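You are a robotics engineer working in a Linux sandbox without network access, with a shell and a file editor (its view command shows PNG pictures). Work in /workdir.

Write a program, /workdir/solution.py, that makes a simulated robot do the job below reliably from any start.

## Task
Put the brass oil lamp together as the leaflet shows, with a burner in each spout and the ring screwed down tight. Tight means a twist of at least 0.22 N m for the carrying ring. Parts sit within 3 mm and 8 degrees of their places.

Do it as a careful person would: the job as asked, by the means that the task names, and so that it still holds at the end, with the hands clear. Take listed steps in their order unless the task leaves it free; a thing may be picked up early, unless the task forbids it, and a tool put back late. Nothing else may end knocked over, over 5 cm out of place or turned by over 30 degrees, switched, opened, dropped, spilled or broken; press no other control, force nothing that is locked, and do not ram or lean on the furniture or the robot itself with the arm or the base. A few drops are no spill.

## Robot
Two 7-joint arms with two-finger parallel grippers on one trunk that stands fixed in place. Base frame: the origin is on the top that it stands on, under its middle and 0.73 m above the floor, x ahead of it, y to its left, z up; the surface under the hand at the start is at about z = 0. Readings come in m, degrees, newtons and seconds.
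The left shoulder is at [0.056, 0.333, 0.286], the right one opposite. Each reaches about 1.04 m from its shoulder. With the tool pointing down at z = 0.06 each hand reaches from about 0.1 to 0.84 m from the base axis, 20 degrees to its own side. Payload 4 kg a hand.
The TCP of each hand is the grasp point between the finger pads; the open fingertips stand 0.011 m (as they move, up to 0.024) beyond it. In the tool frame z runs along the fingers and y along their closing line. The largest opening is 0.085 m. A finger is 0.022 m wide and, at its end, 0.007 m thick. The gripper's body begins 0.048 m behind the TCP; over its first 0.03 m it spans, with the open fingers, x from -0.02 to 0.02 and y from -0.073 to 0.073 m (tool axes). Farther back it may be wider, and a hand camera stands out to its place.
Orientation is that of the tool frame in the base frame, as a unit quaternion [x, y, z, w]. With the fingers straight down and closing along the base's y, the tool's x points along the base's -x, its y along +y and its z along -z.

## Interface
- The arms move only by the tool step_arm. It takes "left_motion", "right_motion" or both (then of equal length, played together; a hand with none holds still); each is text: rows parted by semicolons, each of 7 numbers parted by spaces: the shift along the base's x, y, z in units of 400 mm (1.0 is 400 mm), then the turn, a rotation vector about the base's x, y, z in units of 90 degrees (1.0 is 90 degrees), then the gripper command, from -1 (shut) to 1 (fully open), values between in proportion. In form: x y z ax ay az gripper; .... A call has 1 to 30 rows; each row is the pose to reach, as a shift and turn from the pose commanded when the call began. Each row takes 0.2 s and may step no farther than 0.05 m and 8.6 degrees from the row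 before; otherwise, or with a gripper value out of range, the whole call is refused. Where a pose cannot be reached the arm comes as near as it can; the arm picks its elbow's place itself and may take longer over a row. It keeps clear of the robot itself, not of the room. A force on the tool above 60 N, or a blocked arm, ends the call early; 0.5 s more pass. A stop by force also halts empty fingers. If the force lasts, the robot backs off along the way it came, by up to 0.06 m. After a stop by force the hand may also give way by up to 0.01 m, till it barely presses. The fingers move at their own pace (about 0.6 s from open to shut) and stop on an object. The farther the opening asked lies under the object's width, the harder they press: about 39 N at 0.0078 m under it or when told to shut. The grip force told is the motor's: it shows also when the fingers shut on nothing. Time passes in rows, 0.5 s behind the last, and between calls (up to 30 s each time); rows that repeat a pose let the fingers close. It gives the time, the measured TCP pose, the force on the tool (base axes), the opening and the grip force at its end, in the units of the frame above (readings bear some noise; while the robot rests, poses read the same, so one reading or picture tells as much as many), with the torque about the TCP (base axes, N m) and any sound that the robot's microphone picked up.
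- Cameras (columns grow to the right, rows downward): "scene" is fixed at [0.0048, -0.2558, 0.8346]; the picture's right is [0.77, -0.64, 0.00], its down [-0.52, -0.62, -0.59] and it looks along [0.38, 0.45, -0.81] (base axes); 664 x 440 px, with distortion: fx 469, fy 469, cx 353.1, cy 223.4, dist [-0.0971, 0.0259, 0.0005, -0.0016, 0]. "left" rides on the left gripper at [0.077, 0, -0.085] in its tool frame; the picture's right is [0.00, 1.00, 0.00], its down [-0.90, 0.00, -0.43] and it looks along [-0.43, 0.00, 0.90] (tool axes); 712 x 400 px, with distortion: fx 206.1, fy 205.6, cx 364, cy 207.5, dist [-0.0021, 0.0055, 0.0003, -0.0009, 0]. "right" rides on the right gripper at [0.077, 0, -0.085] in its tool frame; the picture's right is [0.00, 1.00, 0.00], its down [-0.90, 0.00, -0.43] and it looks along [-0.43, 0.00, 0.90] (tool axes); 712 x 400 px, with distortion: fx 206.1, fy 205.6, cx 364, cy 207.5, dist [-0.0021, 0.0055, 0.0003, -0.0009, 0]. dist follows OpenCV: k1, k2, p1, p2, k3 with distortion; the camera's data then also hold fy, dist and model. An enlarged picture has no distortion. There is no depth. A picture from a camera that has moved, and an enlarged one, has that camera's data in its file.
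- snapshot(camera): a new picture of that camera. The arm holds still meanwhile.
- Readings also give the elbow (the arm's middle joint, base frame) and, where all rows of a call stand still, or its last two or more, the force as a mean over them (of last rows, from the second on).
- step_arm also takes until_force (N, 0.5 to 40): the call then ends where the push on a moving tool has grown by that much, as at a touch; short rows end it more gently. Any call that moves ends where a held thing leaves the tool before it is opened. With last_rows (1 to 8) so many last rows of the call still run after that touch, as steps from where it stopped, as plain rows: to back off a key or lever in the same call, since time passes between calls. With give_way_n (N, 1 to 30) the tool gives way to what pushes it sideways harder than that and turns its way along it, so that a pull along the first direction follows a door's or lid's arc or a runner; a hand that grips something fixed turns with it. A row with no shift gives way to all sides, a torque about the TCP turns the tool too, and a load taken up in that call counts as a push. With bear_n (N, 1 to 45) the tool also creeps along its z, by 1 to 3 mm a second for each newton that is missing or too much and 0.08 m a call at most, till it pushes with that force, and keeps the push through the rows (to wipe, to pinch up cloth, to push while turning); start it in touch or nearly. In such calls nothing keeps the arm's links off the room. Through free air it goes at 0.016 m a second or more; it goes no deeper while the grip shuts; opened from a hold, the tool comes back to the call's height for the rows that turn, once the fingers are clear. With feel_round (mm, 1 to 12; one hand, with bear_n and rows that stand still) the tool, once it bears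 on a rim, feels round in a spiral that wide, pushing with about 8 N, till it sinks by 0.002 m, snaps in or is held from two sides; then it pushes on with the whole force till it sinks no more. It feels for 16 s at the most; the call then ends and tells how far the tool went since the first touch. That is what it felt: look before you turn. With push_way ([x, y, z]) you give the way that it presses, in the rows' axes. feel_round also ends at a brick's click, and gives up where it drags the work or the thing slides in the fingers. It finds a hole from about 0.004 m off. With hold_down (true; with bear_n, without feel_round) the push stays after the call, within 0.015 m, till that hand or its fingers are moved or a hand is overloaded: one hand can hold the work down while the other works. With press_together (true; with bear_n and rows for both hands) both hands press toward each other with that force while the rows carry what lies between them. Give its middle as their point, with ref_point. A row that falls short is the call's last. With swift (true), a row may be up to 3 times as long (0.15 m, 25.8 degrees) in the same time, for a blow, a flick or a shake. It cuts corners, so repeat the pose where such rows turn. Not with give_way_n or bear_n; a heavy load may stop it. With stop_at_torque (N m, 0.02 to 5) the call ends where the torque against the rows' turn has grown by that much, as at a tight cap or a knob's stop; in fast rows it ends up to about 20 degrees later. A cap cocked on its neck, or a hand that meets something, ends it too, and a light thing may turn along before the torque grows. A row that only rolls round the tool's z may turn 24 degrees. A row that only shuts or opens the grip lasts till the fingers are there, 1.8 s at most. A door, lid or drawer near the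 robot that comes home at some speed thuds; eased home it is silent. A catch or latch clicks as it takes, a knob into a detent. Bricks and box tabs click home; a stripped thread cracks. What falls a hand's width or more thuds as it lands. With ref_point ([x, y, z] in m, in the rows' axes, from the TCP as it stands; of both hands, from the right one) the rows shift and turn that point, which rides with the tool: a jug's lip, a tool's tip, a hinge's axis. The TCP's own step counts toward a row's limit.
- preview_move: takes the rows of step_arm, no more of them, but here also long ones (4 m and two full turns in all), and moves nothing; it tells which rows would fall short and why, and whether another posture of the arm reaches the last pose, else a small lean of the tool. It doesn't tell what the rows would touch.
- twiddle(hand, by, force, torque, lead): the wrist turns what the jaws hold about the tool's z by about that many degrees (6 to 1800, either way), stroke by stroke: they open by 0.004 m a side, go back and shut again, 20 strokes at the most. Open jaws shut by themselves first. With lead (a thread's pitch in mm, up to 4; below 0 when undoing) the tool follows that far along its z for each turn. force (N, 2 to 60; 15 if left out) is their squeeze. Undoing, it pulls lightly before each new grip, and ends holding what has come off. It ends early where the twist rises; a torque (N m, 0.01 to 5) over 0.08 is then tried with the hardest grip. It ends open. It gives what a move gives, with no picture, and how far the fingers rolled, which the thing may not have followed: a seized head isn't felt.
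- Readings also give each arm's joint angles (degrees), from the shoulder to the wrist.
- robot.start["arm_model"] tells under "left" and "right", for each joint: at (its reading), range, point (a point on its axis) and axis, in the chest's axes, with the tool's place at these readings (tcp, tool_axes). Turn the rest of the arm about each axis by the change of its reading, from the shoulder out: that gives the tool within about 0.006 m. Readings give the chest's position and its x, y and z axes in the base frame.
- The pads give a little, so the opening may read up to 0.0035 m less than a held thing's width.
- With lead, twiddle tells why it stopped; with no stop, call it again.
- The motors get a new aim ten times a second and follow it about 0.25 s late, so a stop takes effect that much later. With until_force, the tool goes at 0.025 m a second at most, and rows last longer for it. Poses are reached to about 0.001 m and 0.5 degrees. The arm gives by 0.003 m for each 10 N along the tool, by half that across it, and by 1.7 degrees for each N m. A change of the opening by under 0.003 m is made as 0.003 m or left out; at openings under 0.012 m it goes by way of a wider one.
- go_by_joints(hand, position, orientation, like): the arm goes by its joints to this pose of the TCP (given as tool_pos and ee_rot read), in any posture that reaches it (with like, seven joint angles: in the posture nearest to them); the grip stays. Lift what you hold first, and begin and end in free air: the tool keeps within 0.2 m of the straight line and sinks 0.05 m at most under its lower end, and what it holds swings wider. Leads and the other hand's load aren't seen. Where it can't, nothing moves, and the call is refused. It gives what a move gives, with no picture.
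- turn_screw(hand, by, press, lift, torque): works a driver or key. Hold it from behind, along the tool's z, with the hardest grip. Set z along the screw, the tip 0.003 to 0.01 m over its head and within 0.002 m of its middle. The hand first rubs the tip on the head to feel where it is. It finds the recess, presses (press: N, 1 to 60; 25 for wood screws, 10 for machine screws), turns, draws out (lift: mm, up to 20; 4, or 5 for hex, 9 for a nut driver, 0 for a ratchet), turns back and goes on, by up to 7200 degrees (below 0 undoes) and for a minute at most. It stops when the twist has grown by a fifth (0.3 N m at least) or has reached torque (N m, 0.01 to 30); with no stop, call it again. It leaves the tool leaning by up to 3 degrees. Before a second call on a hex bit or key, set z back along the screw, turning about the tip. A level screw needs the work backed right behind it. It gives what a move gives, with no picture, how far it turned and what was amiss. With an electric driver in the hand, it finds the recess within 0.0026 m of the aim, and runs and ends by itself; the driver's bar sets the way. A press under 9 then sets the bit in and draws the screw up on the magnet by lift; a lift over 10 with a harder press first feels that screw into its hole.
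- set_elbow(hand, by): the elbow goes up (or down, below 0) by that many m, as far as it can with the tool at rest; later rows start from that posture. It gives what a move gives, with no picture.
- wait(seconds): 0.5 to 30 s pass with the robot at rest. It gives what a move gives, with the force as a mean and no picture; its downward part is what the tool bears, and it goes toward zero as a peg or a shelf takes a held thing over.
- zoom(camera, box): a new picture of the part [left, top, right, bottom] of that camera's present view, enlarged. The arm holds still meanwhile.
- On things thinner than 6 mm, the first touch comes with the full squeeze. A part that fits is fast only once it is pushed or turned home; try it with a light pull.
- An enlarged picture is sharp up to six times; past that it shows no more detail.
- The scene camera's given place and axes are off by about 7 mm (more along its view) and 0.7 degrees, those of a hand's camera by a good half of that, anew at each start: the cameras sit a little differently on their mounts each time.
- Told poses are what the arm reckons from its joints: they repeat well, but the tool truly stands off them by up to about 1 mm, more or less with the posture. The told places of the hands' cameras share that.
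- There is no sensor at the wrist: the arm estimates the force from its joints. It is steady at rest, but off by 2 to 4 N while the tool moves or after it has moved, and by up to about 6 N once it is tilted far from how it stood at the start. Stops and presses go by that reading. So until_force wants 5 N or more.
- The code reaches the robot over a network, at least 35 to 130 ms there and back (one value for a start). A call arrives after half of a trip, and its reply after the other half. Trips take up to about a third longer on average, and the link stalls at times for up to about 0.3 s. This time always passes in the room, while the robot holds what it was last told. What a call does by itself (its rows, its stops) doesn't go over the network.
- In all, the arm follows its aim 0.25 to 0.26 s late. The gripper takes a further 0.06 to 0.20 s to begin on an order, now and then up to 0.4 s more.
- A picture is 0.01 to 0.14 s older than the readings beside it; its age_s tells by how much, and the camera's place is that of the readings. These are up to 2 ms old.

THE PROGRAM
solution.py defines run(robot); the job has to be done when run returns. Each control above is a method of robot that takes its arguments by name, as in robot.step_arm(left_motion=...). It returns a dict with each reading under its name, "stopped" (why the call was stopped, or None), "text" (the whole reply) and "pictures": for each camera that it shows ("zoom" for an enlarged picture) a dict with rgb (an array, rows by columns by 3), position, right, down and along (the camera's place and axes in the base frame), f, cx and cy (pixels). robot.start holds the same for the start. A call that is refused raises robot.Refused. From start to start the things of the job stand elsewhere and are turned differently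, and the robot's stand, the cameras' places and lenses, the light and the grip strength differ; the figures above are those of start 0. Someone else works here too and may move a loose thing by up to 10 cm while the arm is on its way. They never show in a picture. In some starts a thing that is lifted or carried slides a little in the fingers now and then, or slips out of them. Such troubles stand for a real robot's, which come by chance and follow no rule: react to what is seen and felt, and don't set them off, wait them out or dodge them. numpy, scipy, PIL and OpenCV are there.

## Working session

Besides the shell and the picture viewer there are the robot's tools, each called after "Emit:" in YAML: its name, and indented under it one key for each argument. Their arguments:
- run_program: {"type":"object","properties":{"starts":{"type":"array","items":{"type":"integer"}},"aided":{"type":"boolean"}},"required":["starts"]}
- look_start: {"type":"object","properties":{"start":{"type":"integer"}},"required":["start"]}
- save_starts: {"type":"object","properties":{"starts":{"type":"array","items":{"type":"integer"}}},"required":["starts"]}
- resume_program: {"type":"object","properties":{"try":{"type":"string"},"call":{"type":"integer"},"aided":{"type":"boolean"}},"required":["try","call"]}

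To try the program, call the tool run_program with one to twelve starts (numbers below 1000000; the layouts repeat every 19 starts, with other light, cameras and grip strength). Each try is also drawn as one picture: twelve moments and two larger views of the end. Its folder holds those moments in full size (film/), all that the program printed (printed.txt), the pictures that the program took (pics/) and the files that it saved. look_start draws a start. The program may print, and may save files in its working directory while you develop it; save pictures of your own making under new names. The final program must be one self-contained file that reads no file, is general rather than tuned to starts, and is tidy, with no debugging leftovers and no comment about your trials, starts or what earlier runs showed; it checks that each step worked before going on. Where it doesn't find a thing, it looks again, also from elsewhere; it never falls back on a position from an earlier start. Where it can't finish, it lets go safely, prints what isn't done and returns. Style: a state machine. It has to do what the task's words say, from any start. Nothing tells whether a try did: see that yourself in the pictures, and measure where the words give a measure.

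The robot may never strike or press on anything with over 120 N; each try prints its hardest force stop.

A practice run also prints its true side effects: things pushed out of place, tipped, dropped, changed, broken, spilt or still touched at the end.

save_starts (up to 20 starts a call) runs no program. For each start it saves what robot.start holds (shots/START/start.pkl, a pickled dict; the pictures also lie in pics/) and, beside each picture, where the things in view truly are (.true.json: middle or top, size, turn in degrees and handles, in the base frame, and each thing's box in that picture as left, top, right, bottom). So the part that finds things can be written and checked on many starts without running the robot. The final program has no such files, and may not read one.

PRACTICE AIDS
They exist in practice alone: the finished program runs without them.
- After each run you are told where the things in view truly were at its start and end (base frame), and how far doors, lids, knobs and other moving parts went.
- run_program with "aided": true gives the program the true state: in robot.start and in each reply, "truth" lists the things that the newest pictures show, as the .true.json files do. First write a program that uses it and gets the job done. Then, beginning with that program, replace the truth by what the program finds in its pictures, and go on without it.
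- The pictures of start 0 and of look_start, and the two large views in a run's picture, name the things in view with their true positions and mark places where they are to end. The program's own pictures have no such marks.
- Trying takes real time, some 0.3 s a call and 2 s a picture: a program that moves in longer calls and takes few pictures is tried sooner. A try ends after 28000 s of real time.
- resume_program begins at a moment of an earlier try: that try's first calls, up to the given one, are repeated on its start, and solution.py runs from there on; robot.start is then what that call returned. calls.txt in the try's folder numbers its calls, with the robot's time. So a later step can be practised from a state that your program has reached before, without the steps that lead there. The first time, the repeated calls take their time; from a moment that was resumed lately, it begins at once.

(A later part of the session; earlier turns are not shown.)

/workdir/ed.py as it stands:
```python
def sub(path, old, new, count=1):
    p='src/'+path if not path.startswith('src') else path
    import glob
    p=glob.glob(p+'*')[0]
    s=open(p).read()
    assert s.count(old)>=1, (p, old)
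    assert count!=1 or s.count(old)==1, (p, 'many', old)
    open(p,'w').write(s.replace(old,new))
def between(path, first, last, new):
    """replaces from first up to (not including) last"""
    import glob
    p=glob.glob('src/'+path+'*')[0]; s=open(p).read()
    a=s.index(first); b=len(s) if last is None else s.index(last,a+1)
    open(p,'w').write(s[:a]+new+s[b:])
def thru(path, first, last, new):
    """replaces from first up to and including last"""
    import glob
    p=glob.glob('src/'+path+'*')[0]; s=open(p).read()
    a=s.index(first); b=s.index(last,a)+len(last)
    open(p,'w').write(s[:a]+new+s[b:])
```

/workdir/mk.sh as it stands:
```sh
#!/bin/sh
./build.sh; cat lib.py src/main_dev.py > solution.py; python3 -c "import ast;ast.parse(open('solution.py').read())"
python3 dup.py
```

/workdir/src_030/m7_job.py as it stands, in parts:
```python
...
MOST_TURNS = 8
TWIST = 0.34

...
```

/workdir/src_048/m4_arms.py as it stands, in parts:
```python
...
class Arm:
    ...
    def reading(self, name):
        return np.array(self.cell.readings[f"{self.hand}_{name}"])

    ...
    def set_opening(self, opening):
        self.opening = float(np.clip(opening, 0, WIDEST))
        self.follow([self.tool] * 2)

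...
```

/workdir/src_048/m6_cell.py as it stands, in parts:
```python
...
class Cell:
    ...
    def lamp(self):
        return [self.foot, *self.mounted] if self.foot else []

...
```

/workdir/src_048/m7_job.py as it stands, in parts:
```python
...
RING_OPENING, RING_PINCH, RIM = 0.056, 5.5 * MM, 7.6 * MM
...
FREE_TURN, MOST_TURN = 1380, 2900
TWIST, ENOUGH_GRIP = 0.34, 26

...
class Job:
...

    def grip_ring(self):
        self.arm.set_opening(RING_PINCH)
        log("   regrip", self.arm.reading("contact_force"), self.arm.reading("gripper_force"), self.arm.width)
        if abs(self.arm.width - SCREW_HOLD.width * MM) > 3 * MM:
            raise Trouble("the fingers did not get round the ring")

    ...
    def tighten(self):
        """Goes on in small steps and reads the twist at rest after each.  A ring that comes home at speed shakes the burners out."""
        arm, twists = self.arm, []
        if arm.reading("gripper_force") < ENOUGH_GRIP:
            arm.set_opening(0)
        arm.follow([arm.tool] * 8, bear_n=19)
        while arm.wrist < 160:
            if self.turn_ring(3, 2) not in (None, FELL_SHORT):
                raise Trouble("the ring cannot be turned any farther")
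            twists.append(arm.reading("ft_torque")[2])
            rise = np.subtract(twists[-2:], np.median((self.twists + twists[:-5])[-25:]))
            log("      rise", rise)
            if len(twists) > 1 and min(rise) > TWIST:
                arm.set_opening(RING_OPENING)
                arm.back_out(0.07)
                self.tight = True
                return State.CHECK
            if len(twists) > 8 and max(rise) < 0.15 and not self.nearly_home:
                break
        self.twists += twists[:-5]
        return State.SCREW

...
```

```bash
cd /workdir; export PYTHONPATH=$PYTHONPATH:/workdir; cat > /tmp/e.py <<'EOF'
from ed import *
sub('m7','TWIST, ENOUGH_GRIP = 0.34, 26','TWIST = 0.34')
sub('m7','''    def grip_ring(self):
        self.arm.set_opening(RING_PINCH)
''','''    def squeeze(self, force):
        """Shuts the fingers fully if they press with less than this force."""
        if self.arm.reading("gripper_force") < force:
            self.arm.set_opening(0)

    def grip_ring(self):
        """Grips no harder than is needed, since a hard grip on the ring can jolt the lamp."""
        self.arm.set_opening(RING_PINCH)
        self.squeeze(15)
''')
sub('m7','''        if arm.reading("gripper_force") < ENOUGH_GRIP:
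            arm.set_opening(0)
''','''        self.squeeze(26)
''')
EOF
python3 /tmp/e.py; ./mk.sh; sed -n 395,470p src/m7_job.py
```

```text
        return State.TIGHTEN

    def squeeze(self, force):
        """Shuts the fingers fully if they press with less than this force."""
        if self.arm.reading("gripper_force") < force:
            self.arm.set_opening(0)

    def grip_ring(self):
        """Grips no harder than is needed, since a hard grip on the ring can jolt the lamp."""
        self.arm.set_opening(RING_PINCH)
        self.squeeze(15)
        log("   regrip", self.arm.reading("contact_force"), self.arm.reading("gripper_force"), self.arm.width)
        if abs(self.arm.width - SCREW_HOLD.width * MM) > 3 * MM:
            raise Trouble("the fingers did not get round the ring")

    def regrip_ring(self):
        """Takes the ring anew, squarely; half a turn farther back if the wrist allows."""
        arm = self.arm
        arm.set_opening(RING_OPENING)
        if arm.wrist > 20:
            arm.follow([arm.tool @ turn("z", -angle) for angle in np.linspace(20, 180, 9)])
        grip = min(self.ring_grips(), key=lambda grip: apart(grip, arm.tool)[1])
        arm.slide(grip)
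        arm.move(grip)
        log("   before", self.arm.reading("contact_force"))
        self.grip_ring()

    def turn_ring(self, by, step, **guards):
        """Turns the ring clockwise about its axis."""
        arm, start, (ring,) = self.arm, self.arm.tool, self.cell.on_lamp(RING)
        axis = pose(ring.pose[:3, 3])
        angles = np.linspace(0, by, int(by / step) + 2)[1:]
        stopped = arm.follow([*axis @ turns("z", -angles) @ inverse(axis) @ start], **guards)
        turned = (yaw_of(start) - yaw_of(arm.tool) + 30) % 360 - 30
        self.ring_turned += turned
        sunk = min(PITCH * turned / 360, self.cell.height_over_seat(ring))
        ring.pose = shifted(ring.pose, -UP * sunk) @ turn("z", -turned)
        log("   turned %.0f  total %.0f z %.1f wrist %.0f" % (turned, self.ring_turned, arm.tool[2, 3] * 1e3, arm.wrist), arm.reading("contact_force"), arm.reading("ft_torque"), arm.width)
        return stopped

    @property
    def nearly_home(self):
        return -20 < self.ring_turned - FREE_TURN < 200

    def screw(self):
        """One quick stroke; the first is short, and the last ends before the ring is home.

        Pressing on the ring keeps the foot from turning along.
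        """
        arm, free = self.arm, FREE_TURN - self.ring_turned
        if self.ring_turned > MOST_TURN:
            raise Trouble("the ring does not draw down")
        if self.ring_turned or arm.wrist > 60:
            self.regrip_ring()
        if self.nearly_home:
            return State.TIGHTEN
        most = 70 if not self.ring_turned else free if 0 < free < 200 else 200
        if self.turn_ring(min(max(130 - arm.wrist, 30), most), 7, bear_n=12, stop_at_torque=0.3):
            return State.TIGHTEN
        self.twists.append(arm.reading("ft_torque")[2])
        return State.SCREW

    def tighten(self):
        """Goes on in small steps and reads the twist at rest after each.  A ring that comes home at speed shakes the burners out."""
        arm, twists = self.arm, []
        self.squeeze(26)
        arm.follow([arm.tool] * 8, bear_n=19)
        while arm.wrist < 160:
            if self.turn_ring(3, 2) not in (None, FELL_SHORT):
                raise Trouble("the ring cannot be turned any farther")
            twists.append(arm.reading("ft_torque")[2])
            rise = np.subtract(twists[-2:], np.median((self.twists + twists[:-5])[-25:]))
            log("      rise", rise)
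            if len(twists) > 1 and min(rise) > TWIST:
                arm.set_opening(RING_OPENING)
                arm.back_out(0.07)
```

Emit:
run_program:
  starts: [87,88,89,90,91,92,93,94]
  aided: true

```text
start 87: the program ran to its end; ended at 1212 s after 626 calls; force stops 0; side effects: none; picture: runs/049_start87/film.png
truly, at the start (base frame, m): lamp foot middle [0.404, 0.143, 0.111], turned -20.0 degrees; lamp font middle [0.297, 0.419, 0.039], turned 71.0 degrees; wick burner middle [0.251, 0.021, 0.017], turned 139.0 degrees; wick burner middle [0.185, -0.024, 0.017], turned -45.0 degrees; wick burner middle [0.32, 0.062, 0.008], turned -171.0 degrees; wick burner middle [0.3, -0.201, 0.017], turned 51.0 degrees; font dome middle [0.45, 0.319, 0.036], turned -23.0 degrees; shade holder middle [0.405, -0.035, 0.04], turned 79.0 degrees; carrying ring middle [0.435, -0.171, 0.008], turned -149.0 degrees; burner board middle [0.385, -0.06, 0.013], turned -90.0 degrees; lamp leaflet middle [0.606, 0.15, 0.133], turned -90.0 degrees; pegged board middle [0.385, 0.36, 0.013], turned -90.0 degrees
truly, at the end (base frame, m): lamp foot middle [0.405, 0.144, 0.111], turned -20.0 degrees; lamp font middle [0.405, 0.144, 0.123], turned 81.0 degrees; wick burner middle [0.471, 0.134, 0.141], turned -171.0 degrees; wick burner middle [0.34, 0.154, 0.141], turned 4.0 degrees; wick burner middle [0.396, 0.079, 0.141], turned 110.0 degrees; wick burner middle [0.416, 0.209, 0.141], turned 102.0 degrees; font dome middle [0.405, 0.144, 0.166], turned -78.0 degrees; shade holder middle [0.405, 0.144, 0.21], turned 81.0 degrees; carrying ring middle [0.405, 0.144, 0.241], turned -9.0 degrees
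end t=1211 mounted=8 tight=True troubles=['pick: the ring is not where it was']

start 88: the program ran to its end; ended at 1094 s after 572 calls; force stops 0; side effects: none; picture: runs/049_start88/film.png
truly, at the start (base frame, m): lamp foot middle [0.397, 0.125, 0.111], turned 12.0 degrees; lamp font middle [0.337, 0.358, 0.039], turned 108.0 degrees; wick burner middle [0.293, 0.002, 0.008], turned 12.0 degrees; wick burner middle [0.205, -0.174, 0.017], turned 19.0 degrees; wick burner middle [0.34, -0.058, 0.023], turned -90.0 degrees; wick burner middle [0.34, -0.11, 0.023], turned -90.0 degrees; font dome middle [0.47, 0.31, 0.036], turned -90.0 degrees; shade holder middle [0.419, -0.212, 0.029], turned -28.0 degrees; carrying ring middle [0.305, -0.248, 0.008], turned -40.0 degrees; burner board middle [0.385, -0.11, 0.013], turned -90.0 degrees; pegged board middle [0.385, 0.31, 0.013], turned -90.0 degrees; lamp leaflet middle [0.606, 0.1, 0.133], turned -90.0 degrees
truly, at the end (base frame, m): lamp foot middle [0.396, 0.126, 0.111], turned 12.0 degrees; lamp font middle [0.397, 0.125, 0.123], turned 111.0 degrees; wick burner middle [0.421, 0.063, 0.141], turned 4.0 degrees; wick burner middle [0.336, 0.102, 0.141], turned -79.0 degrees; wick burner middle [0.374, 0.187, 0.141], turned -69.0 degrees; wick burner middle [0.458, 0.149, 0.141], turned -84.0 degrees; font dome middle [0.397, 0.126, 0.166], turned -126.0 degrees; shade holder middle [0.396, 0.125, 0.21], turned 110.0 degrees; carrying ring middle [0.396, 0.126, 0.241], turned -14.0 degrees
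end t=1094 mounted=8 tight=True troubles=[]

start 89: the program ran to its end; ended at 1124 s after 605 calls; force stops 0; side effects: none; picture: runs/049_start89/film.png
truly, at the start (base frame, m): lamp foot middle [0.396, 0.146, 0.111], turned -40.0 degrees; lamp font middle [0.296, 0.385, 0.039], turned -28.0 degrees; wick burner middle [0.285, -0.008, 0.023], turned -90.0 degrees; wick burner middle [0.17, -0.117, 0.017], turned -65.0 degrees; wick burner middle [0.431, 0.028, 0.017], turned 91.0 degrees; wick burner middle [0.309, -0.173, 0.017], turned -93.0 degrees; font dome middle [0.456, 0.396, 0.036], turned 31.0 degrees; shade holder middle [0.422, -0.109, 0.04], turned 8.0 degrees; carrying ring middle [0.359, -0.183, 0.008], turned -137.0 degrees; burner board middle [0.385, -0.06, 0.013], turned -90.0 degrees; pegged board middle [0.385, 0.36, 0.013], turned -90.0 degrees; lamp leaflet middle [0.606, 0.15, 0.133], turned -90.0 degrees
truly, at the end (base frame, m): lamp foot middle [0.397, 0.147, 0.111], turned -41.0 degrees; lamp font middle [0.397, 0.148, 0.123], turned -127.0 degrees; wick burner middle [0.45, 0.108, 0.141], turned -67.0 degrees; wick burner middle [0.357, 0.096, 0.141], turned 2.0 degrees; wick burner middle [0.437, 0.201, 0.141], turned 106.0 degrees; wick burner middle [0.345, 0.188, 0.141], turned -51.0 degrees; font dome middle [0.397, 0.148, 0.166], turned -12.0 degrees; shade holder middle [0.397, 0.148, 0.21], turned 53.0 degrees; carrying ring middle [0.397, 0.147, 0.241], turned -19.0 degrees
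end t=1124 mounted=8 tight=True troubles=[]

start 90: the program ran to its end; ended at 1251 s after 631 calls; force stops 0; side effects: none; picture: runs/049_start90/film.png
truly, at the start (base frame, m): lamp foot middle [0.318, -0.09, 0.111], turned 108.0 degrees; lamp font middle [0.25, 0.15, 0.039], turned -118.0 degrees; wick burner middle [0.235, -0.258, 0.023], turned -90.0 degrees; wick burner middle [0.179, -0.308, 0.017], turned 28.0 degrees; wick burner middle [0.29, -0.258, 0.023], turned -90.0 degrees; wick burner middle [0.29, -0.31, 0.023], turned -90.0 degrees; font dome middle [0.436, 0.21, 0.028], turned 175.0 degrees; shade holder middle [0.395, -0.31, 0.04], turned -90.0 degrees; carrying ring middle [0.269, -0.418, 0.012], turned -130.0 degrees; lamp leaflet middle [0.556, -0.1, 0.133], turned -90.0 degrees; burner board middle [0.335, -0.31, 0.013], turned -90.0 degrees; pegged board middle [0.335, 0.11, 0.013], turned -90.0 degrees
truly, at the end (base frame, m): lamp foot middle [0.318, -0.089, 0.111], turned 98.0 degrees; lamp font middle [0.318, -0.09, 0.123], turned -96.0 degrees; wick burner middle [0.312, -0.155, 0.141], turned -133.0 degrees; wick burner middle [0.253, -0.082, 0.141], turned -21.0 degrees; wick burner middle [0.326, -0.023, 0.141], turned -49.0 degrees; wick burner middle [0.384, -0.097, 0.141], turned -141.0 degrees; font dome middle [0.319, -0.089, 0.166], turned 88.0 degrees; shade holder middle [0.318, -0.089, 0.21], turned -6.0 degrees; carrying ring middle [0.318, -0.089, 0.241], turned -44.0 degrees
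end t=1251 mounted=8 tight=True troubles=[]

start 91: the program ran to its end; ended at 1235 s after 659 calls; force stops 0; side effects: none; picture: runs/049_start91/film.png
truly, at the start (base frame, m): lamp foot middle [0.392, -0.122, 0.111], turned 9.0 degrees; lamp font middle [0.301, 0.109, 0.039], turned -160.0 degrees; wick burner middle [0.285, -0.308, 0.023], turned -90.0 degrees; wick burner middle [0.247, -0.383, 0.017], turned -140.0 degrees; wick burner middle [0.371, -0.238, 0.008], turned 177.0 degrees; wick burner middle [0.297, -0.502, 0.017], turned -26.0 degrees; font dome middle [0.447, 0.2, 0.016], turned 36.0 degrees; shade holder middle [0.435, -0.456, 0.031], turned 38.0 degrees; carrying ring middle [0.345, -0.353, 0.024], turned -156.0 degrees; burner board middle [0.385, -0.36, 0.013], turned -90.0 degrees; lamp leaflet middle [0.606, -0.15, 0.133], turned -90.0 degrees; pegged board middle [0.385, 0.06, 0.013], turned -90.0 degrees
truly, at the end (base frame, m): lamp foot middle [0.4, -0.128, 0.111], turned -77.0 degrees; lamp font middle [0.4, -0.129, 0.123], turned 57.0 degrees; wick burner middle [0.455, -0.165, 0.141], turned -178.0 degrees; wick burner middle [0.436, -0.073, 0.141], turned 177.0 degrees; wick burner middle [0.345, -0.093, 0.141], turned 85.0 degrees; wick burner middle [0.364, -0.184, 0.141], turned -35.0 degrees; font dome middle [0.4, -0.128, 0.166], turned 2.0 degrees; shade holder middle [0.4, -0.128, 0.21], turned 56.0 degrees; carrying ring middle [0.4, -0.128, 0.241], turned 171.0 degrees
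end t=1235 mounted=8 tight=True troubles=['check: the foot is not where it was']

start 92: the program ran to its end; ended at 1037 s after 527 calls; force stops 0; side effects: none; picture: runs/049_start92/film.png
truly, at the start (base frame, m): lamp foot middle [0.329, -0.112, 0.111], turned 14.0 degrees; lamp font middle [0.241, 0.092, 0.039], turned -139.0 degrees; wick burner middle [0.33, -0.22, 0.017], turned 129.0 degrees; wick burner middle [0.152, -0.261, 0.017], turned -28.0 degrees; wick burner middle [0.29, -0.258, 0.023], turned -90.0 degrees; wick burner middle [0.287, -0.469, 0.017], turned 66.0 degrees; font dome middle [0.4, 0.141, 0.036], turned 52.0 degrees; shade holder middle [0.371, -0.329, 0.04], turned 51.0 degrees; carrying ring middle [0.265, -0.36, 0.047], turned 0.0 degrees; lamp leaflet middle [0.556, -0.1, 0.133], turned -90.0 degrees; pegged board middle [0.335, 0.11, 0.013], turned -90.0 degrees; burner board middle [0.335, -0.31, 0.013], turned -90.0 degrees
truly, at the end (base frame, m): lamp foot middle [0.329, -0.111, 0.111], turned 14.0 degrees; lamp font middle [0.33, -0.111, 0.123], turned -92.0 degrees; wick burner middle [0.328, -0.177, 0.141], turned 140.0 degrees; wick burner middle [0.396, -0.113, 0.141], turned 9.0 degrees; wick burner middle [0.264, -0.109, 0.141], turned -65.0 degrees; wick burner middle [0.332, -0.045, 0.141], turned 169.0 degrees; font dome middle [0.329, -0.111, 0.166], turned 21.0 degrees; shade holder middle [0.33, -0.111, 0.21], turned 89.0 degrees; carrying ring middle [0.329, -0.111, 0.241], turned 158.0 degrees
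end t=1036 mounted=8 tight=True troubles=[]

start 93: the program ran to its end; ended at 1296 s after 623 calls; force stops 0; side effects: none; picture: runs/049_start93/film.png
truly, at the start (base frame, m): lamp foot middle [0.392, -0.071, 0.111], turned 17.0 degrees; lamp font middle [0.334, 0.188, 0.039], turned -88.0 degrees; wick burner middle [0.216, -0.193, 0.008], turned 90.0 degrees; wick burner middle [0.198, -0.314, 0.017], turned 152.0 degrees; wick burner middle [0.341, -0.211, 0.023], turned -89.0 degrees; wick burner middle [0.35, -0.363, 0.017], turned -149.0 degrees; font dome middle [0.486, 0.224, 0.036], turned -22.0 degrees; shade holder middle [0.409, -0.365, 0.031], turned 82.0 degrees; carrying ring middle [0.298, -0.367, 0.008], turned -84.0 degrees; burner board middle [0.386, -0.262, 0.013], turned -89.0 degrees; lamp leaflet middle [0.604, -0.048, 0.133], turned -89.0 degrees; pegged board middle [0.378, 0.158, 0.013], turned -89.0 degrees
truly, at the end (base frame, m): lamp foot middle [0.393, -0.071, 0.111], turned 16.0 degrees; lamp font middle [0.393, -0.07, 0.123], turned 172.0 degrees; wick burner middle [0.458, -0.08, 0.141], turned 138.0 degrees; wick burner middle [0.384, -0.135, 0.141], turned 93.0 degrees; wick burner middle [0.403, -0.005, 0.141], turned -84.0 degrees; wick burner middle [0.327, -0.06, 0.141], turned -21.0 degrees; font dome middle [0.393, -0.071, 0.166], turned -77.0 degrees; shade holder middle [0.393, -0.071, 0.21], turned -8.0 degrees; carrying ring middle [0.393, -0.071, 0.241], turned -46.0 degrees
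end t=1295 mounted=8 tight=True troubles=['pick: the font did not sit well in the fingers']

start 94: the program ran to its end; ended at 1359 s after 727 calls; force stops 0; side effects: none; picture: runs/049_start94/film.png
truly, at the start (base frame, m): lamp foot middle [0.296, -0.132, 0.111], turned 100.0 degrees; lamp font middle [0.246, 0.105, 0.039], turned -53.0 degrees; wick burner middle [0.235, -0.258, 0.023], turned -90.0 degrees; wick burner middle [0.124, -0.28, 0.017], turned -157.0 degrees; wick burner middle [0.29, -0.258, 0.023], turned -90.0 degrees; wick burner middle [0.279, -0.461, 0.017], turned -106.0 degrees; font dome middle [0.43, 0.184, 0.036], turned -112.0 degrees; shade holder middle [0.344, -0.375, 0.04], turned -176.0 degrees; carrying ring middle [0.291, -0.307, 0.024], turned -172.0 degrees; lamp leaflet middle [0.556, -0.1, 0.133], turned -90.0 degrees; pegged board middle [0.335, 0.11, 0.013], turned -90.0 degrees; burner board middle [0.335, -0.31, 0.013], turned -90.0 degrees
truly, at the end (base frame, m): lamp foot middle [0.297, -0.131, 0.111], turned 100.0 degrees; lamp font middle [0.298, -0.13, 0.123], turned -101.0 degrees; wick burner middle [0.286, -0.195, 0.141], turned -108.0 degrees; wick burner middle [0.362, -0.143, 0.141], turned -131.0 degrees; wick burner middle [0.31, -0.065, 0.141], turned -59.0 degrees; wick burner middle [0.233, -0.118, 0.141], turned -57.0 degrees; font dome middle [0.298, -0.131, 0.166], turned -161.0 degrees; shade holder middle [0.297, -0.131, 0.21], turned -101.0 degrees; carrying ring middle [0.297, -0.131, 0.241], turned -32.0 degrees
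end t=1359 mounted=8 tight=True troubles=['pick: the dome is not where it was', 'pick: a part slipped out of the left hand']
```

```bash
cd /workdir; export PYTHONPATH=$PYTHONPATH:/workdir; cp -r src src_049; grep -H JOLT runs/049_*/log.txt; for d in runs/049_*; do echo -n "$d "; grep "regrip" $d/log.txt | awk '{printf "%d ", $(NF-1)}'; grep turned $d/log.txt | tail -1 | cut -c18-; done; grep -A400 gauge runs/049_start91/log.txt | grep -v "rise\|before\|travel\|==" | awk '{ $2=""; print}' | cut -c1-130 | tail -75
```

```text
runs/049_start87/log.txt: 525.7  598 289       JOLT 2 RELEASE set_opening/let_go/release
runs/049_start88/log.txt: 419.2  472 229       JOLT 2 INSERT slide/lower/feed
runs/049_start88/log.txt: 492.8  549 265       JOLT 2 INSERT slide/lower/feed
runs/049_start89/log.txt: 501.3  601 289       JOLT 2 INSERT slide/lower/feed
runs/049_start90/log.txt: 377.3  431 209       JOLT 2 INSERT nudge/wiggle/feed
runs/049_start90/log.txt: 379.4  436 211       JOLT 27 INSERT slide/lower/feed
runs/049_start90/log.txt:1218.2 1709 617       JOLT 4 TIGHTEN set_opening/tighten/run
runs/049_start91/log.txt: 351.0  419 182       JOLT 2 INSERT slide/lower/feed
runs/049_start91/log.txt:1111.8 1673 582       JOLT 3 SCREW set_opening/grip_ring/regrip_ring
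runs/049_start91/log.txt:1128.8 1717 596       JOLT 2 SCREW set_opening/grip_ring/regrip_ring
runs/049_start91/log.txt:1130.2 1723 597       JOLT 999 SCREW turn_ring/screw/run
runs/049_start93/log.txt: 441.4  471 224       JOLT 2 RELEASE set_opening/let_go/release
runs/049_start93/log.txt: 609.8  662 316       JOLT 2 INSERT slide/lower/feed
runs/049_start94/log.txt: 446.3  539 262       JOLT 2 INSERT slide/lower/feed
runs/049_start94/log.txt: 531.2  628 307       JOLT 2 INSERT slide/lower/feed
runs/049_start94/log.txt: 609.8  720 346       JOLT 2 INSERT slide/lower/feed
runs/049_start87 25 24 23 24 24 23 23 17 23   turned 3  total 1457 z 268.2 wrist 63 [ 0.1 -0.3 13.1] [-0.24 -0.04  0.51] 0.008
runs/049_start88 30 30 32 31 18 31 31 30   turned 3  total 1463 z 275.0 wrist 68 [ 0.5 -0.2 15.4] [-0.11 -0.11  0.68] 0.0085
runs/049_start89 36 36 35 36 36 21 22 36 36   turned 3  total 1460 z 275.5 wrist 73 [ 1.1 -1.4 18.2] [-0.16  0.48  0.53] 0.0081
runs/049_start90 20 32 33 31 32 33 20 32 33   turned 3  total 1477 z 273.4 wrist 89 [ 0.7  1.3 14.5] [0.02 0.16 0.63] 0.0116
runs/049_start91 31 31 32 19 32 30 31 32 33 0 31 0 30   turned 3  total 1630 z 275.7 wrist 50 [-1.1 -1.3 15.8] [-0.35  0.37  0.54] 0.0108
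runs/049_start92 29 30 30 29 30 29 30 30 29   turned 3  total 1463 z 276.6 wrist 64 [-1.2 -2.8 13.1] [0.13 0.08 0.56] 0.0084
runs/049_start93 35 37 37 36 37 35 22 36 35   turned 3  total 1466 z 274.2 wrist 85 [-0.4 -1.9 15.8] [0.09 0.23 0.74] 0.0083
runs/049_start94 36 35 35 20 35 36 36 21 35   turned 3  total 1465 z 274.9 wrist 74 [-4.8 -1.6 17.6] [0.21 0.24 0.43] 0.008
1071.7  548 turned 3 total 1481 z 274.4 wrist 81 [-6.9 0.4 15.3] [ 0.11 0.28 -0.02] 0.0079
1072.7  549 turned 3 total 1484 z 274.4 wrist 84 [-5.7 3. 14.6] [-0.12 0.4 0.13] 0.0079
1073.7  550 turned 3 total 1487 z 274.3 wrist 87 [-5.4 0.4 14.8] [ 0.11 0.59 -0.03] 0.0076
1074.7  551 turned 3 total 1490 z 274.2 wrist 90 [-5.7 2.8 15.6] [-0.29 0.26 -0.08] 0.0076
1075.7  552 turned 3 total 1493 z 274.2 wrist 93 [-6.3 1.6 16.3] [ 0.18 0.19 -0.1 ] 0.0076
1076.7  553 turned 3 total 1496 z 274.1 wrist 95 [-6.3 2.4 15.4] [0.22 0.26 0.07] 0.0076
1077.7  554 turned 3 total 1499 z 274.1 wrist 98 [-6.8 2.3 14.6] [ 0.26 0.16 -0.06] 0.0076
1078.7  555 turned 3 total 1502 z 274.1 wrist 101 [-6.4 3.2 14.5] [0.11 0.17 0.11] 0.0076
1079.7  556 turned 3 total 1505 z 274.2 wrist 104 [-6.1 3.1 14.7] [0.07 0.2 0.12] 0.0079
1080.6  557 turned 3 total 1508 z 274.2 wrist 107 [-5.8 2.7 15. ] [0.21 0.28 0.1 ] 0.0079
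1081.6  558 turned 3 total 1511 z 274.2 wrist 110 [-5.7 3.6 15.6] [0.07 0.23 0.1 ] 0.0079
1082.6  559 turned 3 total 1514 z 274.1 wrist 112 [-5.4 4.5 14.4] [0.35 0.42 0.14] 0.0079
1083.6  560 turned 3 total 1517 z 274.2 wrist 115 [-4.2 4.9 14.5] [ 0.18 0.4 -0.03] 0.0079
1084.6  561 turned 3 total 1520 z 274.3 wrist 118 [-1.2 6.6 13.9] [-0.02 0.31 0.07] 0.0079
1085.5  562 turned 3 total 1523 z 274.0 wrist 120 [ 4.2 7.3 12.9] [-0.11 0.32 0.05] 0.0079
1086.5  563 turned 3 total 1526 z 274.1 wrist 123 [ 5.5 5.4 12.1] [0.07 0.35 0.17] 0.0079
1087.5  564 turned 3 total 1529 z 273.9 wrist 126 [ 7.8 1.8 12. ] [0.2 0.55 0.08] 0.0079
1088.5  565 turned 3 total 1532 z 273.7 wrist 129 [ 8.7 0.8 13.2] [-0.12 0.58 0.16] 0.0079
1089.7  566 turned 3 total 1536 z 273.9 wrist 132 [ 7.2 -2.9 14.5] [-0.07 0.6 0.19] 0.0079
1090.7  567 turned 3 total 1538 z 273.9 wrist 134 [ 7.8 -3. 12.9] [0.07 0.4 0.16] 0.0079
1091.7  568 turned 3 total 1541 z 273.8 wrist 137 [ 8.1 -4.3 12.5] [0.08 0.63 0.22] 0.0079
1092.6  569 turned 3 total 1544 z 273.6 wrist 140 [ 4.6 -6.3 13.6] [0.27 0.47 0.33] 0.0079
1093.6  570 turned 3 total 1547 z 273.5 wrist 143 [ 5.1 -4.2 14.4] [0.14 0.69 0.33] 0.0079
1094.6  571 turned 3 total 1550 z 273.5 wrist 145 [ 4.8 -4.8 14.3] [0.3 0.51 0.42] 0.0079
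1095.6  572 turned 3 total 1553 z 273.4 wrist 148 [ 5.2 -3.3 14. ] [-0.12 0.4 0.32] 0.0079
1096.6  573 turned 2 total 1556 z 273.4 wrist 151 [ 3. -3.4 14.7] [0.03 0.38 0.5 ] 0.0079
1098.2  574 turned 4 total 1559 z 273.3 wrist 154 [ 2.3 -2.2 12.8] [0.06 0.43 0.33] 0.0085
1099.6  575 turned 3 total 1562 z 273.1 wrist 157 [ 3.4 -1.1 12.4] [0.22 0.42 0.34] 0.0092
1100.6  576 turned 3 total 1565 z 273.0 wrist 160 [ 3.4 -1.8 13. ] [0.26 0.4 0.45] 0.0104
1101.6  577 turned 3 total 1568 z 272.5 wrist 163 [ 1.8 0.1 12.4] [0.15 0.43 0.54] 0.0095
1111.8  582 JOLT 3 SCREW set_opening/grip_ring/regrip_ring
1113.2  582 regrip [ 1. -4.2 2.5] 31.1 0.0079
1116.4  584 turned 3 total 1570 z 276.3 wrist -6 [-3.2 -5.3 18.1] [ 0.03 0.34 -0.04] 0.0079
1117.4  585 turned 3 total 1573 z 276.3 wrist -3 [-3.7 -4.4 18.2] [-0.03 0.56 0.17] 0.0079
1118.3  586 turned 3 total 1576 z 276.2 wrist -0 [-3.9 -3. 17.7] [ 0.24 0.5 -0.04] 0.0079
1119.3  587 turned 3 total 1579 z 276.4 wrist 3 [-5. -1.8 16.5] [ 0.46 0.46 -0.05] 0.0079
1120.3  588 turned 3 total 1582 z 276.4 wrist 5 [-4.7 1.7 16.9] [0.5 0.42 0.17] 0.0079
1121.3  589 turned 3 total 1585 z 276.4 wrist 8 [-4.7 4.1 16.1] [0.25 0.55 0.17] 0.0079
1122.3  590 turned 3 total 1588 z 276.0 wrist 11 [-3.2 5.4 15.2] [0.4 0.32 0.33] 0.0079
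1123.3  591 turned 3 total 1591 z 276.4 wrist 14 [ 0.3 7.3 13.5] [0.47 0.18 0.01] 0.0079
1124.3  592 turned 3 total 1594 z 276.3 wrist 17 [ 3.6 7.8 13.3] [0.25 0.1 0.07] 0.0079
1128.8  596 JOLT 2 SCREW set_opening/grip_ring/regrip_ring
1130.2  596 regrip [-1.5 4.2 2. ] 30.9 0.0079
1130.2  597 JOLT 999 SCREW turn_ring/screw/run
1132.2  597 stopped: stopped in row 5 (right hand): the torque grew by the amount asked; the commanded pose is now the measured on
1132.2  597 turned 25 total 1619 z 275.9 wrist 39 [0.2 0.7 0.5] [-0.07 0.21 0.06] 0.0079
1135.4  599 turned 2 total 1621 z 275.9 wrist 41 [-2.6 -0.7 18.4] [-0.5 0.58 0.68] 0.0085
1136.9  600 turned 3 total 1624 z 275.8 wrist 44 [-3. -2.1 16.5] [-0.34 0.41 0.41] 0.0088
1137.8  601 turned 3 total 1627 z 275.7 wrist 47 [-2.1 -3.3 17.4] [-0.28 0.67 0.58] 0.0101
1139.3  602 turned 3 total 1630 z 275.7 wrist 50 [-1.1 -1.3 15.8] [-0.35 0.37 0.54] 0.0108
1159.3  613 lost foot 0.4295774647887324
1159.3  613 TROUBLE the foot is not where it was
1200.8  646 refit foot 0.93 0.94 [-1.12 -0.27 0.46] 0.2 deg
1200.8  646 lamp [-1.12 -0.27 0.46] 0.0 deg
1200.8  646 on lamp? font 0.90 0.97 [ 399.76 -128.3 100.14] -33
1200.8  646 on lamp? burner 0.91 0.93 [ 454.89 -164.57 123.46] -33
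1200.8  646 on lamp? burner 0.76 0.91 [435.99 -73.09 123.99] 57
1200.8  646 leaning? 0.70 [ 1.64 -0.21 4.15] 21
1200.8  646 on lamp? burner 0.82 0.85 [344.39 -92.23 123.82] 147
1200.8  646 on lamp? burner 0.68 0.93 [ 363.44 -183.36 123.37] -123
1200.8  646 leaning? 0.61 [ 0.61 -2.41 4.56] 23
1200.8  646 on lamp? dome 0.69 0.97 [ 399.8 -127.7 145.66] -0
1200.8  646 on lamp? shade holder 0.89 0.91 [ 399.45 -128.09 185.42] 56
1200.8  646 on lamp? ring 0.93 0.96 [ 399.73 -127.75 209.73] -9
1221.8  655 refit foot 0.93 0.93 [ 0.18 -0.02 0.12] 0.2 deg
1221.8  655 lamp [ 0.18 -0.02 0.12] 0.0 deg
1221.8  655 on lamp? font 0.95 0.98 [ 399.89 -128.53 100.03] -33
1221.8  655 on lamp? burner 0.92 0.92 [ 454.95 -164.66 123.2 ] -33
1221.8  655 on lamp? burner 0.85 0.92 [436.17 -73.19 123.7 ] 57
1221.8  655 on lamp? burner 0.85 0.86 [344.52 -92.37 123.64] 147
1221.8  655 on lamp? burner 0.77 0.90 [ 363.22 -183.46 123.5 ] -123
1221.8  655 leaning? 0.69 [ 0.31 -2.5 4.5 ] 23
1221.8  655 on lamp? dome 0.91 0.99 [ 399.98 -127.66 145.59] -0
1221.8  655 on lamp? shade holder 0.91 0.93 [ 399.56 -128.42 185.4 ] 57
1221.8  655 on lamp? ring 0.96 0.95 [ 399.6 -127.84 209.76] -8
```

```bash
cd /workdir; export PYTHONPATH=$PYTHONPATH:/workdir; cat tr.py; python3 tr.py 049_start91 foot 880 1235 | tail -30
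```

```text
import pickle,sys
V=pickle.load(open(f'runs/{sys.argv[1]}/views.pkl','rb'));key=sys.argv[2];t0,t1=map(float,sys.argv[3:5]);last=None
for k,v in enumerate(V):
    if not t0<=v['time']<=t1: continue
    s=' '.join('%s/%d'%(','.join('%d'%(c*1e3) for c in t['centre']),t['tilt']) for t in v['truth'] or [] if key in t['name'] and 'board' not in t['name'])
    if s!=last: print(k,v['time'],v['name'],v['hand'][0],'held' if v['held'] else '',s)
    last=s
137 1146.4 CHECK r  400,-128,111/0
```

```bash
cd /workdir; export PYTHONPATH=$PYTHONPATH:/workdir; grep -B12 -A400 gauge runs/049_start91/log.txt | grep -v "rise\|before\|travel\|==" | awk '{ $2=""; print}' | cut -c1-140 | head -85; grep -A400 gauge runs/049_start90/log.txt | grep -v "rise\|before\|travel\|==" | awk '{ $2=""; print}' | cut -c1-140 | grep "turned\|JOLT" | tail -20
```

```text
816.1  419 at grip [ 0.2 -0.03 0.07] mm [-0.16 -0.22 -0.01] deg [ 1.6 -0.3 0.4]
817.5  420 shut 0.0079 38.6 [ 1.8 -0.3 0.6] [ 0.2 -0.03 0.07] mm [-0.26 -0.18 -0.01] deg
819.9  422 in hand ring 0.95 [-0.18 -0.69 -0.05] mm [ 0.01 -0.02 -0.01] deg 0.0079
819.9  422 seat cost 1.9 [ 393.17 -122.58 209.03]
840.0  430 refit foot 0.89 0.92 [-0.87 -0.14 -0.7 ] 0.3 deg
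840.0  430 lamp [-1.5 -0.06 -0.7 ] 0.0 deg
840.0  431 in hand ring 0.78 [ 0.96 -0.97 0.63] mm [-0.28 1.57 -0.02] deg 0.0076
845.1  433 stopped: touch [ 393.63 -113.73 286.8 ] [1.8 0.4 1. ] 0.0079
845.1  433 lower 3.0 -> 20.0 [1.13 7.13] [1.8 0.4 1. ] [-0.02 0.23 0.02]
845.1  433 gauge 8.0
850.3  436 stopped: touch [ 392.93 -121.23 286.9 ] [ 1.3 0.3 -0.2] 0.0079
850.3  436 lower 0.0 -> 12.1 [ 0.43 -0.37] [ 1.3 0.3 -0.2] [-0.06 0.3 -0.08]
873.1  459 wiggle 22 [ 4.04 -0.27 -1.51] [ 2.5 0. -0.6]
876.6  461 stopped: touch [ 396.33 -122.03 280.8 ] [1.4 0.4 0.9] 0.0076
876.6  461 lower 0.0 -> 6.0 [ 4. -0.79] [1.4 0.4 0.9] [-0.29 0.2 0.08]
879.4  462 turned 70 total 70 z 280.6 wrist -54 [-2.3 -0.8 11.9] [-0.29 0.43 0.09] 0.0076
885.6  466 regrip [ 0.5 1.2 -0.7] 31.5 0.0079
893.4  467 turned 186 total 256 z 279.2 wrist 118 [-3.2 2.4 13.4] [-0.06 0.53 -0.07] 0.0079
905.3  472 regrip [-1.1 -0.4 1.2] 31.6 0.0079
912.1  473 turned 182 total 437 z 278.6 wrist 119 [-4.4 2.8 12.1] [-0.11 0.52 -0.11] 0.0079
924.1  478 regrip [ 0.5 0.7 -0.3] 32.7 0.0079
933.6  479 turned 182 total 619 z 278.1 wrist 120 [-3.7 4.2 12.7] [0.04 0.06 0.04] 0.0079
945.9  484 regrip [1.6 1.2 0.8] 19.9 0.0079
954.0  485 turned 181 total 801 z 276.9 wrist 120 [-4.4 1.3 12.4] [0.37 0.13 0. ] 0.0079
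966.0  490 regrip [-0.4 -2.4 0.9] 32.7 0.0079
973.1  491 turned 181 total 982 z 276.8 wrist 122 [-1.7 3.7 10. ] [0.07 0.27 0.09] 0.0079
985.2  496 regrip [0.7 0.5 0.1] 30.9 0.0079
995.0  497 turned 180 total 1162 z 275.5 wrist 121 [-0.9 3.8 13. ] [0.09 0.3 0.08] 0.0079
1006.8  502 regrip [ 0.9 0. -0.2] 31.8 0.0079
1016.1  503 turned 180 total 1343 z 276.0 wrist 122 [-0.1 4.9 12.6] [-0.03 0.19 0.01] 0.0079
1028.1  508 regrip [ 1. -1. -0.2] 32.5 0.0079
1029.9  509 turned 37 total 1379 z 275.5 wrist -16 [-0.8 -2. 12.9] [ 0.11 0.38 -0.23] 0.0079
1035.5  513 regrip [-0.1 2.6 -0.4] 33.1 0.0079
1038.7  515 turned 3 total 1383 z 275.3 wrist -13 [-3. -1.1 18.1] [-0.13 0.67 0.04] 0.0079
1039.7  516 turned 3 total 1386 z 275.3 wrist -10 [-3.7 0.5 18.5] [-0.16 0.74 0.1 ] 0.0079
1040.7  517 turned 3 total 1389 z 275.2 wrist -7 [-4. -0.2 17.8] [-0.13 0.6 -0.07] 0.0079
1041.7  518 turned 3 total 1392 z 275.2 wrist -4 [-3.8 -1. 18.1] [-0.05 0.41 -0.02] 0.0079
1042.7  519 turned 3 total 1395 z 275.2 wrist -2 [-4.1 -1.7 18.6] [0.21 0.42 0.01] 0.0079
1043.7  520 turned 3 total 1397 z 275.2 wrist 1 [-4. -1.5 18.4] [0.25 0.44 0.02] 0.0079
1044.6  521 turned 3 total 1401 z 275.0 wrist 4 [-4.1 -1.6 17.3] [0.24 0.44 0.04] 0.0079
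1045.6  522 turned 3 total 1403 z 275.0 wrist 7 [-3.6 -2. 17.3] [0.08 0.63 0.02] 0.0079
1046.6  523 turned 3 total 1407 z 274.9 wrist 10 [-3.5 -2.8 17.3] [0.17 0.51 0. ] 0.0079
1047.6  524 turned 3 total 1409 z 274.9 wrist 12 [-4.8 -1.3 17.3] [0.12 0.61 0.01] 0.0079
1048.6  525 turned 3 total 1412 z 274.9 wrist 15 [-4.3 -0.8 17.6] [0.01 0.75 0.07] 0.0079
1049.5  526 turned 3 total 1416 z 274.9 wrist 18 [-3.9 0.8 17.2] [-0.19 0.64 -0.14] 0.0079
1050.5  527 turned 3 total 1419 z 274.9 wrist 21 [-4.1 0.4 17.4] [-0.08 0.73 -0.04] 0.0079
1051.5  528 turned 3 total 1422 z 274.9 wrist 24 [-4.7 0.1 16.7] [0.01 0.67 0.02] 0.0079
1052.5  529 turned 3 total 1424 z 274.8 wrist 27 [-5.4 -0.6 17. ] [ 0.02 0.52 -0.03] 0.0079
1053.5  530 turned 3 total 1427 z 274.8 wrist 30 [-5.1 -0.9 17.4] [0.01 0.56 0.14] 0.0079
1054.5  531 turned 3 total 1431 z 274.8 wrist 33 [-5.6 -0.5 18. ] [0.04 0.54 0. ] 0.0079
1055.5  532 turned 3 total 1434 z 274.8 wrist 36 [-6.2 -2.3 18. ] [ 0.18 0.27 -0.08] 0.0079
1056.4  533 turned 3 total 1437 z 274.7 wrist 38 [-6.2 0.5 17.1] [-0.27 0.23 0.01] 0.0079
1057.6  534 turned 3 total 1440 z 274.7 wrist 41 [-7.4 0.6 18.6] [-0.07 0.49 -0.03] 0.0079
1058.6  535 turned 3 total 1443 z 274.6 wrist 44 [-5.1 1. 18.1] [-0.17 0.53 0.04] 0.0079
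1059.6  536 turned 3 total 1445 z 274.6 wrist 47 [-6.3 -0.3 17.7] [-0.09 0.22 -0.07] 0.0079
1060.6  537 turned 3 total 1448 z 274.5 wrist 50 [-6.1 -0.9 18. ] [ 0.03 0.23 -0.11] 0.0079
1061.7  538 turned 3 total 1451 z 274.5 wrist 53 [-6.6 -0.7 18.9] [ 0.18 0.19 -0.01] 0.0079
1062.7  539 turned 3 total 1454 z 274.5 wrist 56 [-6.5 -1.2 18.1] [0.25 0.1 0.03] 0.0079
1063.7  540 turned 3 total 1458 z 274.5 wrist 58 [-6.3 -0.4 17.9] [ 0.09 0.19 -0.05] 0.0079
1064.7  541 turned 3 total 1460 z 274.4 wrist 61 [-6.9 0. 18. ] [0.12 0.43 0.05] 0.0079
1065.7  542 turned 3 total 1464 z 274.4 wrist 64 [-7.1 0.4 17.5] [-0.21 0.3 0.06] 0.0079
1066.7  543 turned 3 total 1466 z 274.4 wrist 67 [-5.8 1.4 17. ] [ 0. 0.33 -0.13] 0.0079
1067.7  544 turned 3 total 1469 z 274.4 wrist 70 [-7. 1.3 16.4] [-0.02 0.4 -0.13] 0.0079
1068.7  545 turned 3 total 1473 z 274.4 wrist 73 [-5.1 0.3 16.4] [-0.03 0.36 0.03] 0.0079
1069.7  546 turned 3 total 1475 z 274.3 wrist 75 [-6.9 -0.5 16.8] [-0.12 0.36 0.04] 0.0079
1070.7  547 turned 3 total 1478 z 274.2 wrist 78 [-6.1 -0.3 16. ] [-0.06 0.32 0.02] 0.0079
1071.7  548 turned 3 total 1481 z 274.4 wrist 81 [-6.9 0.4 15.3] [ 0.11 0.28 -0.02] 0.0079
1072.7  549 turned 3 total 1484 z 274.4 wrist 84 [-5.7 3. 14.6] [-0.12 0.4 0.13] 0.0079
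1073.7  550 turned 3 total 1487 z 274.3 wrist 87 [-5.4 0.4 14.8] [ 0.11 0.59 -0.03] 0.0076
1074.7  551 turned 3 total 1490 z 274.2 wrist 90 [-5.7 2.8 15.6] [-0.29 0.26 -0.08] 0.0076
1075.7  552 turned 3 total 1493 z 274.2 wrist 93 [-6.3 1.6 16.3] [ 0.18 0.19 -0.1 ] 0.0076
1076.7  553 turned 3 total 1496 z 274.1 wrist 95 [-6.3 2.4 15.4] [0.22 0.26 0.07] 0.0076
1077.7  554 turned 3 total 1499 z 274.1 wrist 98 [-6.8 2.3 14.6] [ 0.26 0.16 -0.06] 0.0076
1078.7  555 turned 3 total 1502 z 274.1 wrist 101 [-6.4 3.2 14.5] [0.11 0.17 0.11] 0.0076
1079.7  556 turned 3 total 1505 z 274.2 wrist 104 [-6.1 3.1 14.7] [0.07 0.2 0.12] 0.0079
1080.6  557 turned 3 total 1508 z 274.2 wrist 107 [-5.8 2.7 15. ] [0.21 0.28 0.1 ] 0.0079
1081.6  558 turned 3 total 1511 z 274.2 wrist 110 [-5.7 3.6 15.6] [0.07 0.23 0.1 ] 0.0079
1082.6  559 turned 3 total 1514 z 274.1 wrist 112 [-5.4 4.5 14.4] [0.35 0.42 0.14] 0.0079
1083.6  560 turned 3 total 1517 z 274.2 wrist 115 [-4.2 4.9 14.5] [ 0.18 0.4 -0.03] 0.0079
1084.6  561 turned 3 total 1520 z 274.3 wrist 118 [-1.2 6.6 13.9] [-0.02 0.31 0.07] 0.0079
1085.5  562 turned 3 total 1523 z 274.0 wrist 120 [ 4.2 7.3 12.9] [-0.11 0.32 0.05] 0.0079
1086.5  563 turned 3 total 1526 z 274.1 wrist 123 [ 5.5 5.4 12.1] [0.07 0.35 0.17] 0.0079
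1087.5  564 turned 3 total 1529 z 273.9 wrist 126 [ 7.8 1.8 12. ] [0.2 0.55 0.08] 0.0079
1088.5  565 turned 3 total 1532 z 273.7 wrist 129 [ 8.7 0.8 13.2] [-0.12 0.58 0.16] 0.0079
1089.7  566 turned 3 total 1536 z 273.9 wrist 132 [ 7.2 -2.9 14.5] [-0.07 0.6 0.19] 0.0079
1198.5  598 turned 3 total 1425 z 275.0 wrist 39 [-1.4 -1.6 19.6] [-0.06 0.01 0.19] 0.0076
1199.5  599 turned 3 total 1428 z 275.0 wrist 41 [-1.2 -1.8 18.8] [0.02 0.02 0.26] 0.0076
1200.5  600 turned 3 total 1430 z 275.0 wrist 44 [-0.5 -1. 18.5] [-0.06 0.03 0.23] 0.0076
1201.6  601 turned 3 total 1433 z 275.0 wrist 47 [-0.9 0.4 18.4] [-0.07 0.22 0.09] 0.0076
1202.6  602 turned 3 total 1436 z 275.0 wrist 50 [-1. -0.2 18.3] [-0.08 0.12 0.26] 0.0076
1203.6  603 turned 3 total 1439 z 275.0 wrist 53 [-1.3 -0.7 18.4] [0.04 0.37 0.22] 0.0076
1204.6  604 turned 3 total 1442 z 275.0 wrist 56 [-1. 0.2 17.3] [-0.09 0.14 0.32] 0.0076
1205.6  605 turned 3 total 1445 z 275.0 wrist 58 [-0.8 -0.7 17.8] [-0.1 0.19 0.35] 0.0081
1206.6  606 turned 3 total 1448 z 275.0 wrist 61 [-0.9 0. 17.8] [0. 0.15 0.51] 0.0081
1207.6  607 turned 3 total 1451 z 275.0 wrist 64 [-1.1 0.3 17.7] [-0.18 0.22 0.4 ] 0.0081
1208.6  608 turned 3 total 1454 z 274.9 wrist 67 [-1.6 0.4 17.9] [-0.03 0.22 0.51] 0.0081
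1209.6  609 turned 3 total 1457 z 274.9 wrist 70 [-0.7 0.1 18.5] [0.06 0.27 0.45] 0.0081
1210.7  610 turned 3 total 1460 z 274.9 wrist 73 [-0.3 0. 18.4] [0.05 0.21 0.76] 0.0081
1211.7  611 turned 3 total 1463 z 274.9 wrist 75 [ 1.1 0.7 17.8] [0.09 0.2 0.46] 0.0081
1212.7  612 turned 3 total 1465 z 274.9 wrist 78 [ 1.1 0.7 18. ] [0.1 0.18 0.76] 0.0084
1214.2  613 turned 3 total 1469 z 274.7 wrist 81 [ 0.2 2.3 17.8] [-0.06 0.24 0.53] 0.0089
1215.7  614 turned 3 total 1472 z 274.4 wrist 84 [ 0. 3.6 15.5] [-0.19 0.16 0.46] 0.0097
1217.2  615 turned 3 total 1474 z 274.2 wrist 86 [-0.2 4.3 16. ] [-0.16 0.21 0.63] 0.0105
1218.2  616 turned 3 total 1477 z 273.4 wrist 89 [ 0.7 1.3 14.5] [0.02 0.16 0.63] 0.0116
1218.2  617 JOLT 4 TIGHTEN set_opening/tighten/run
```

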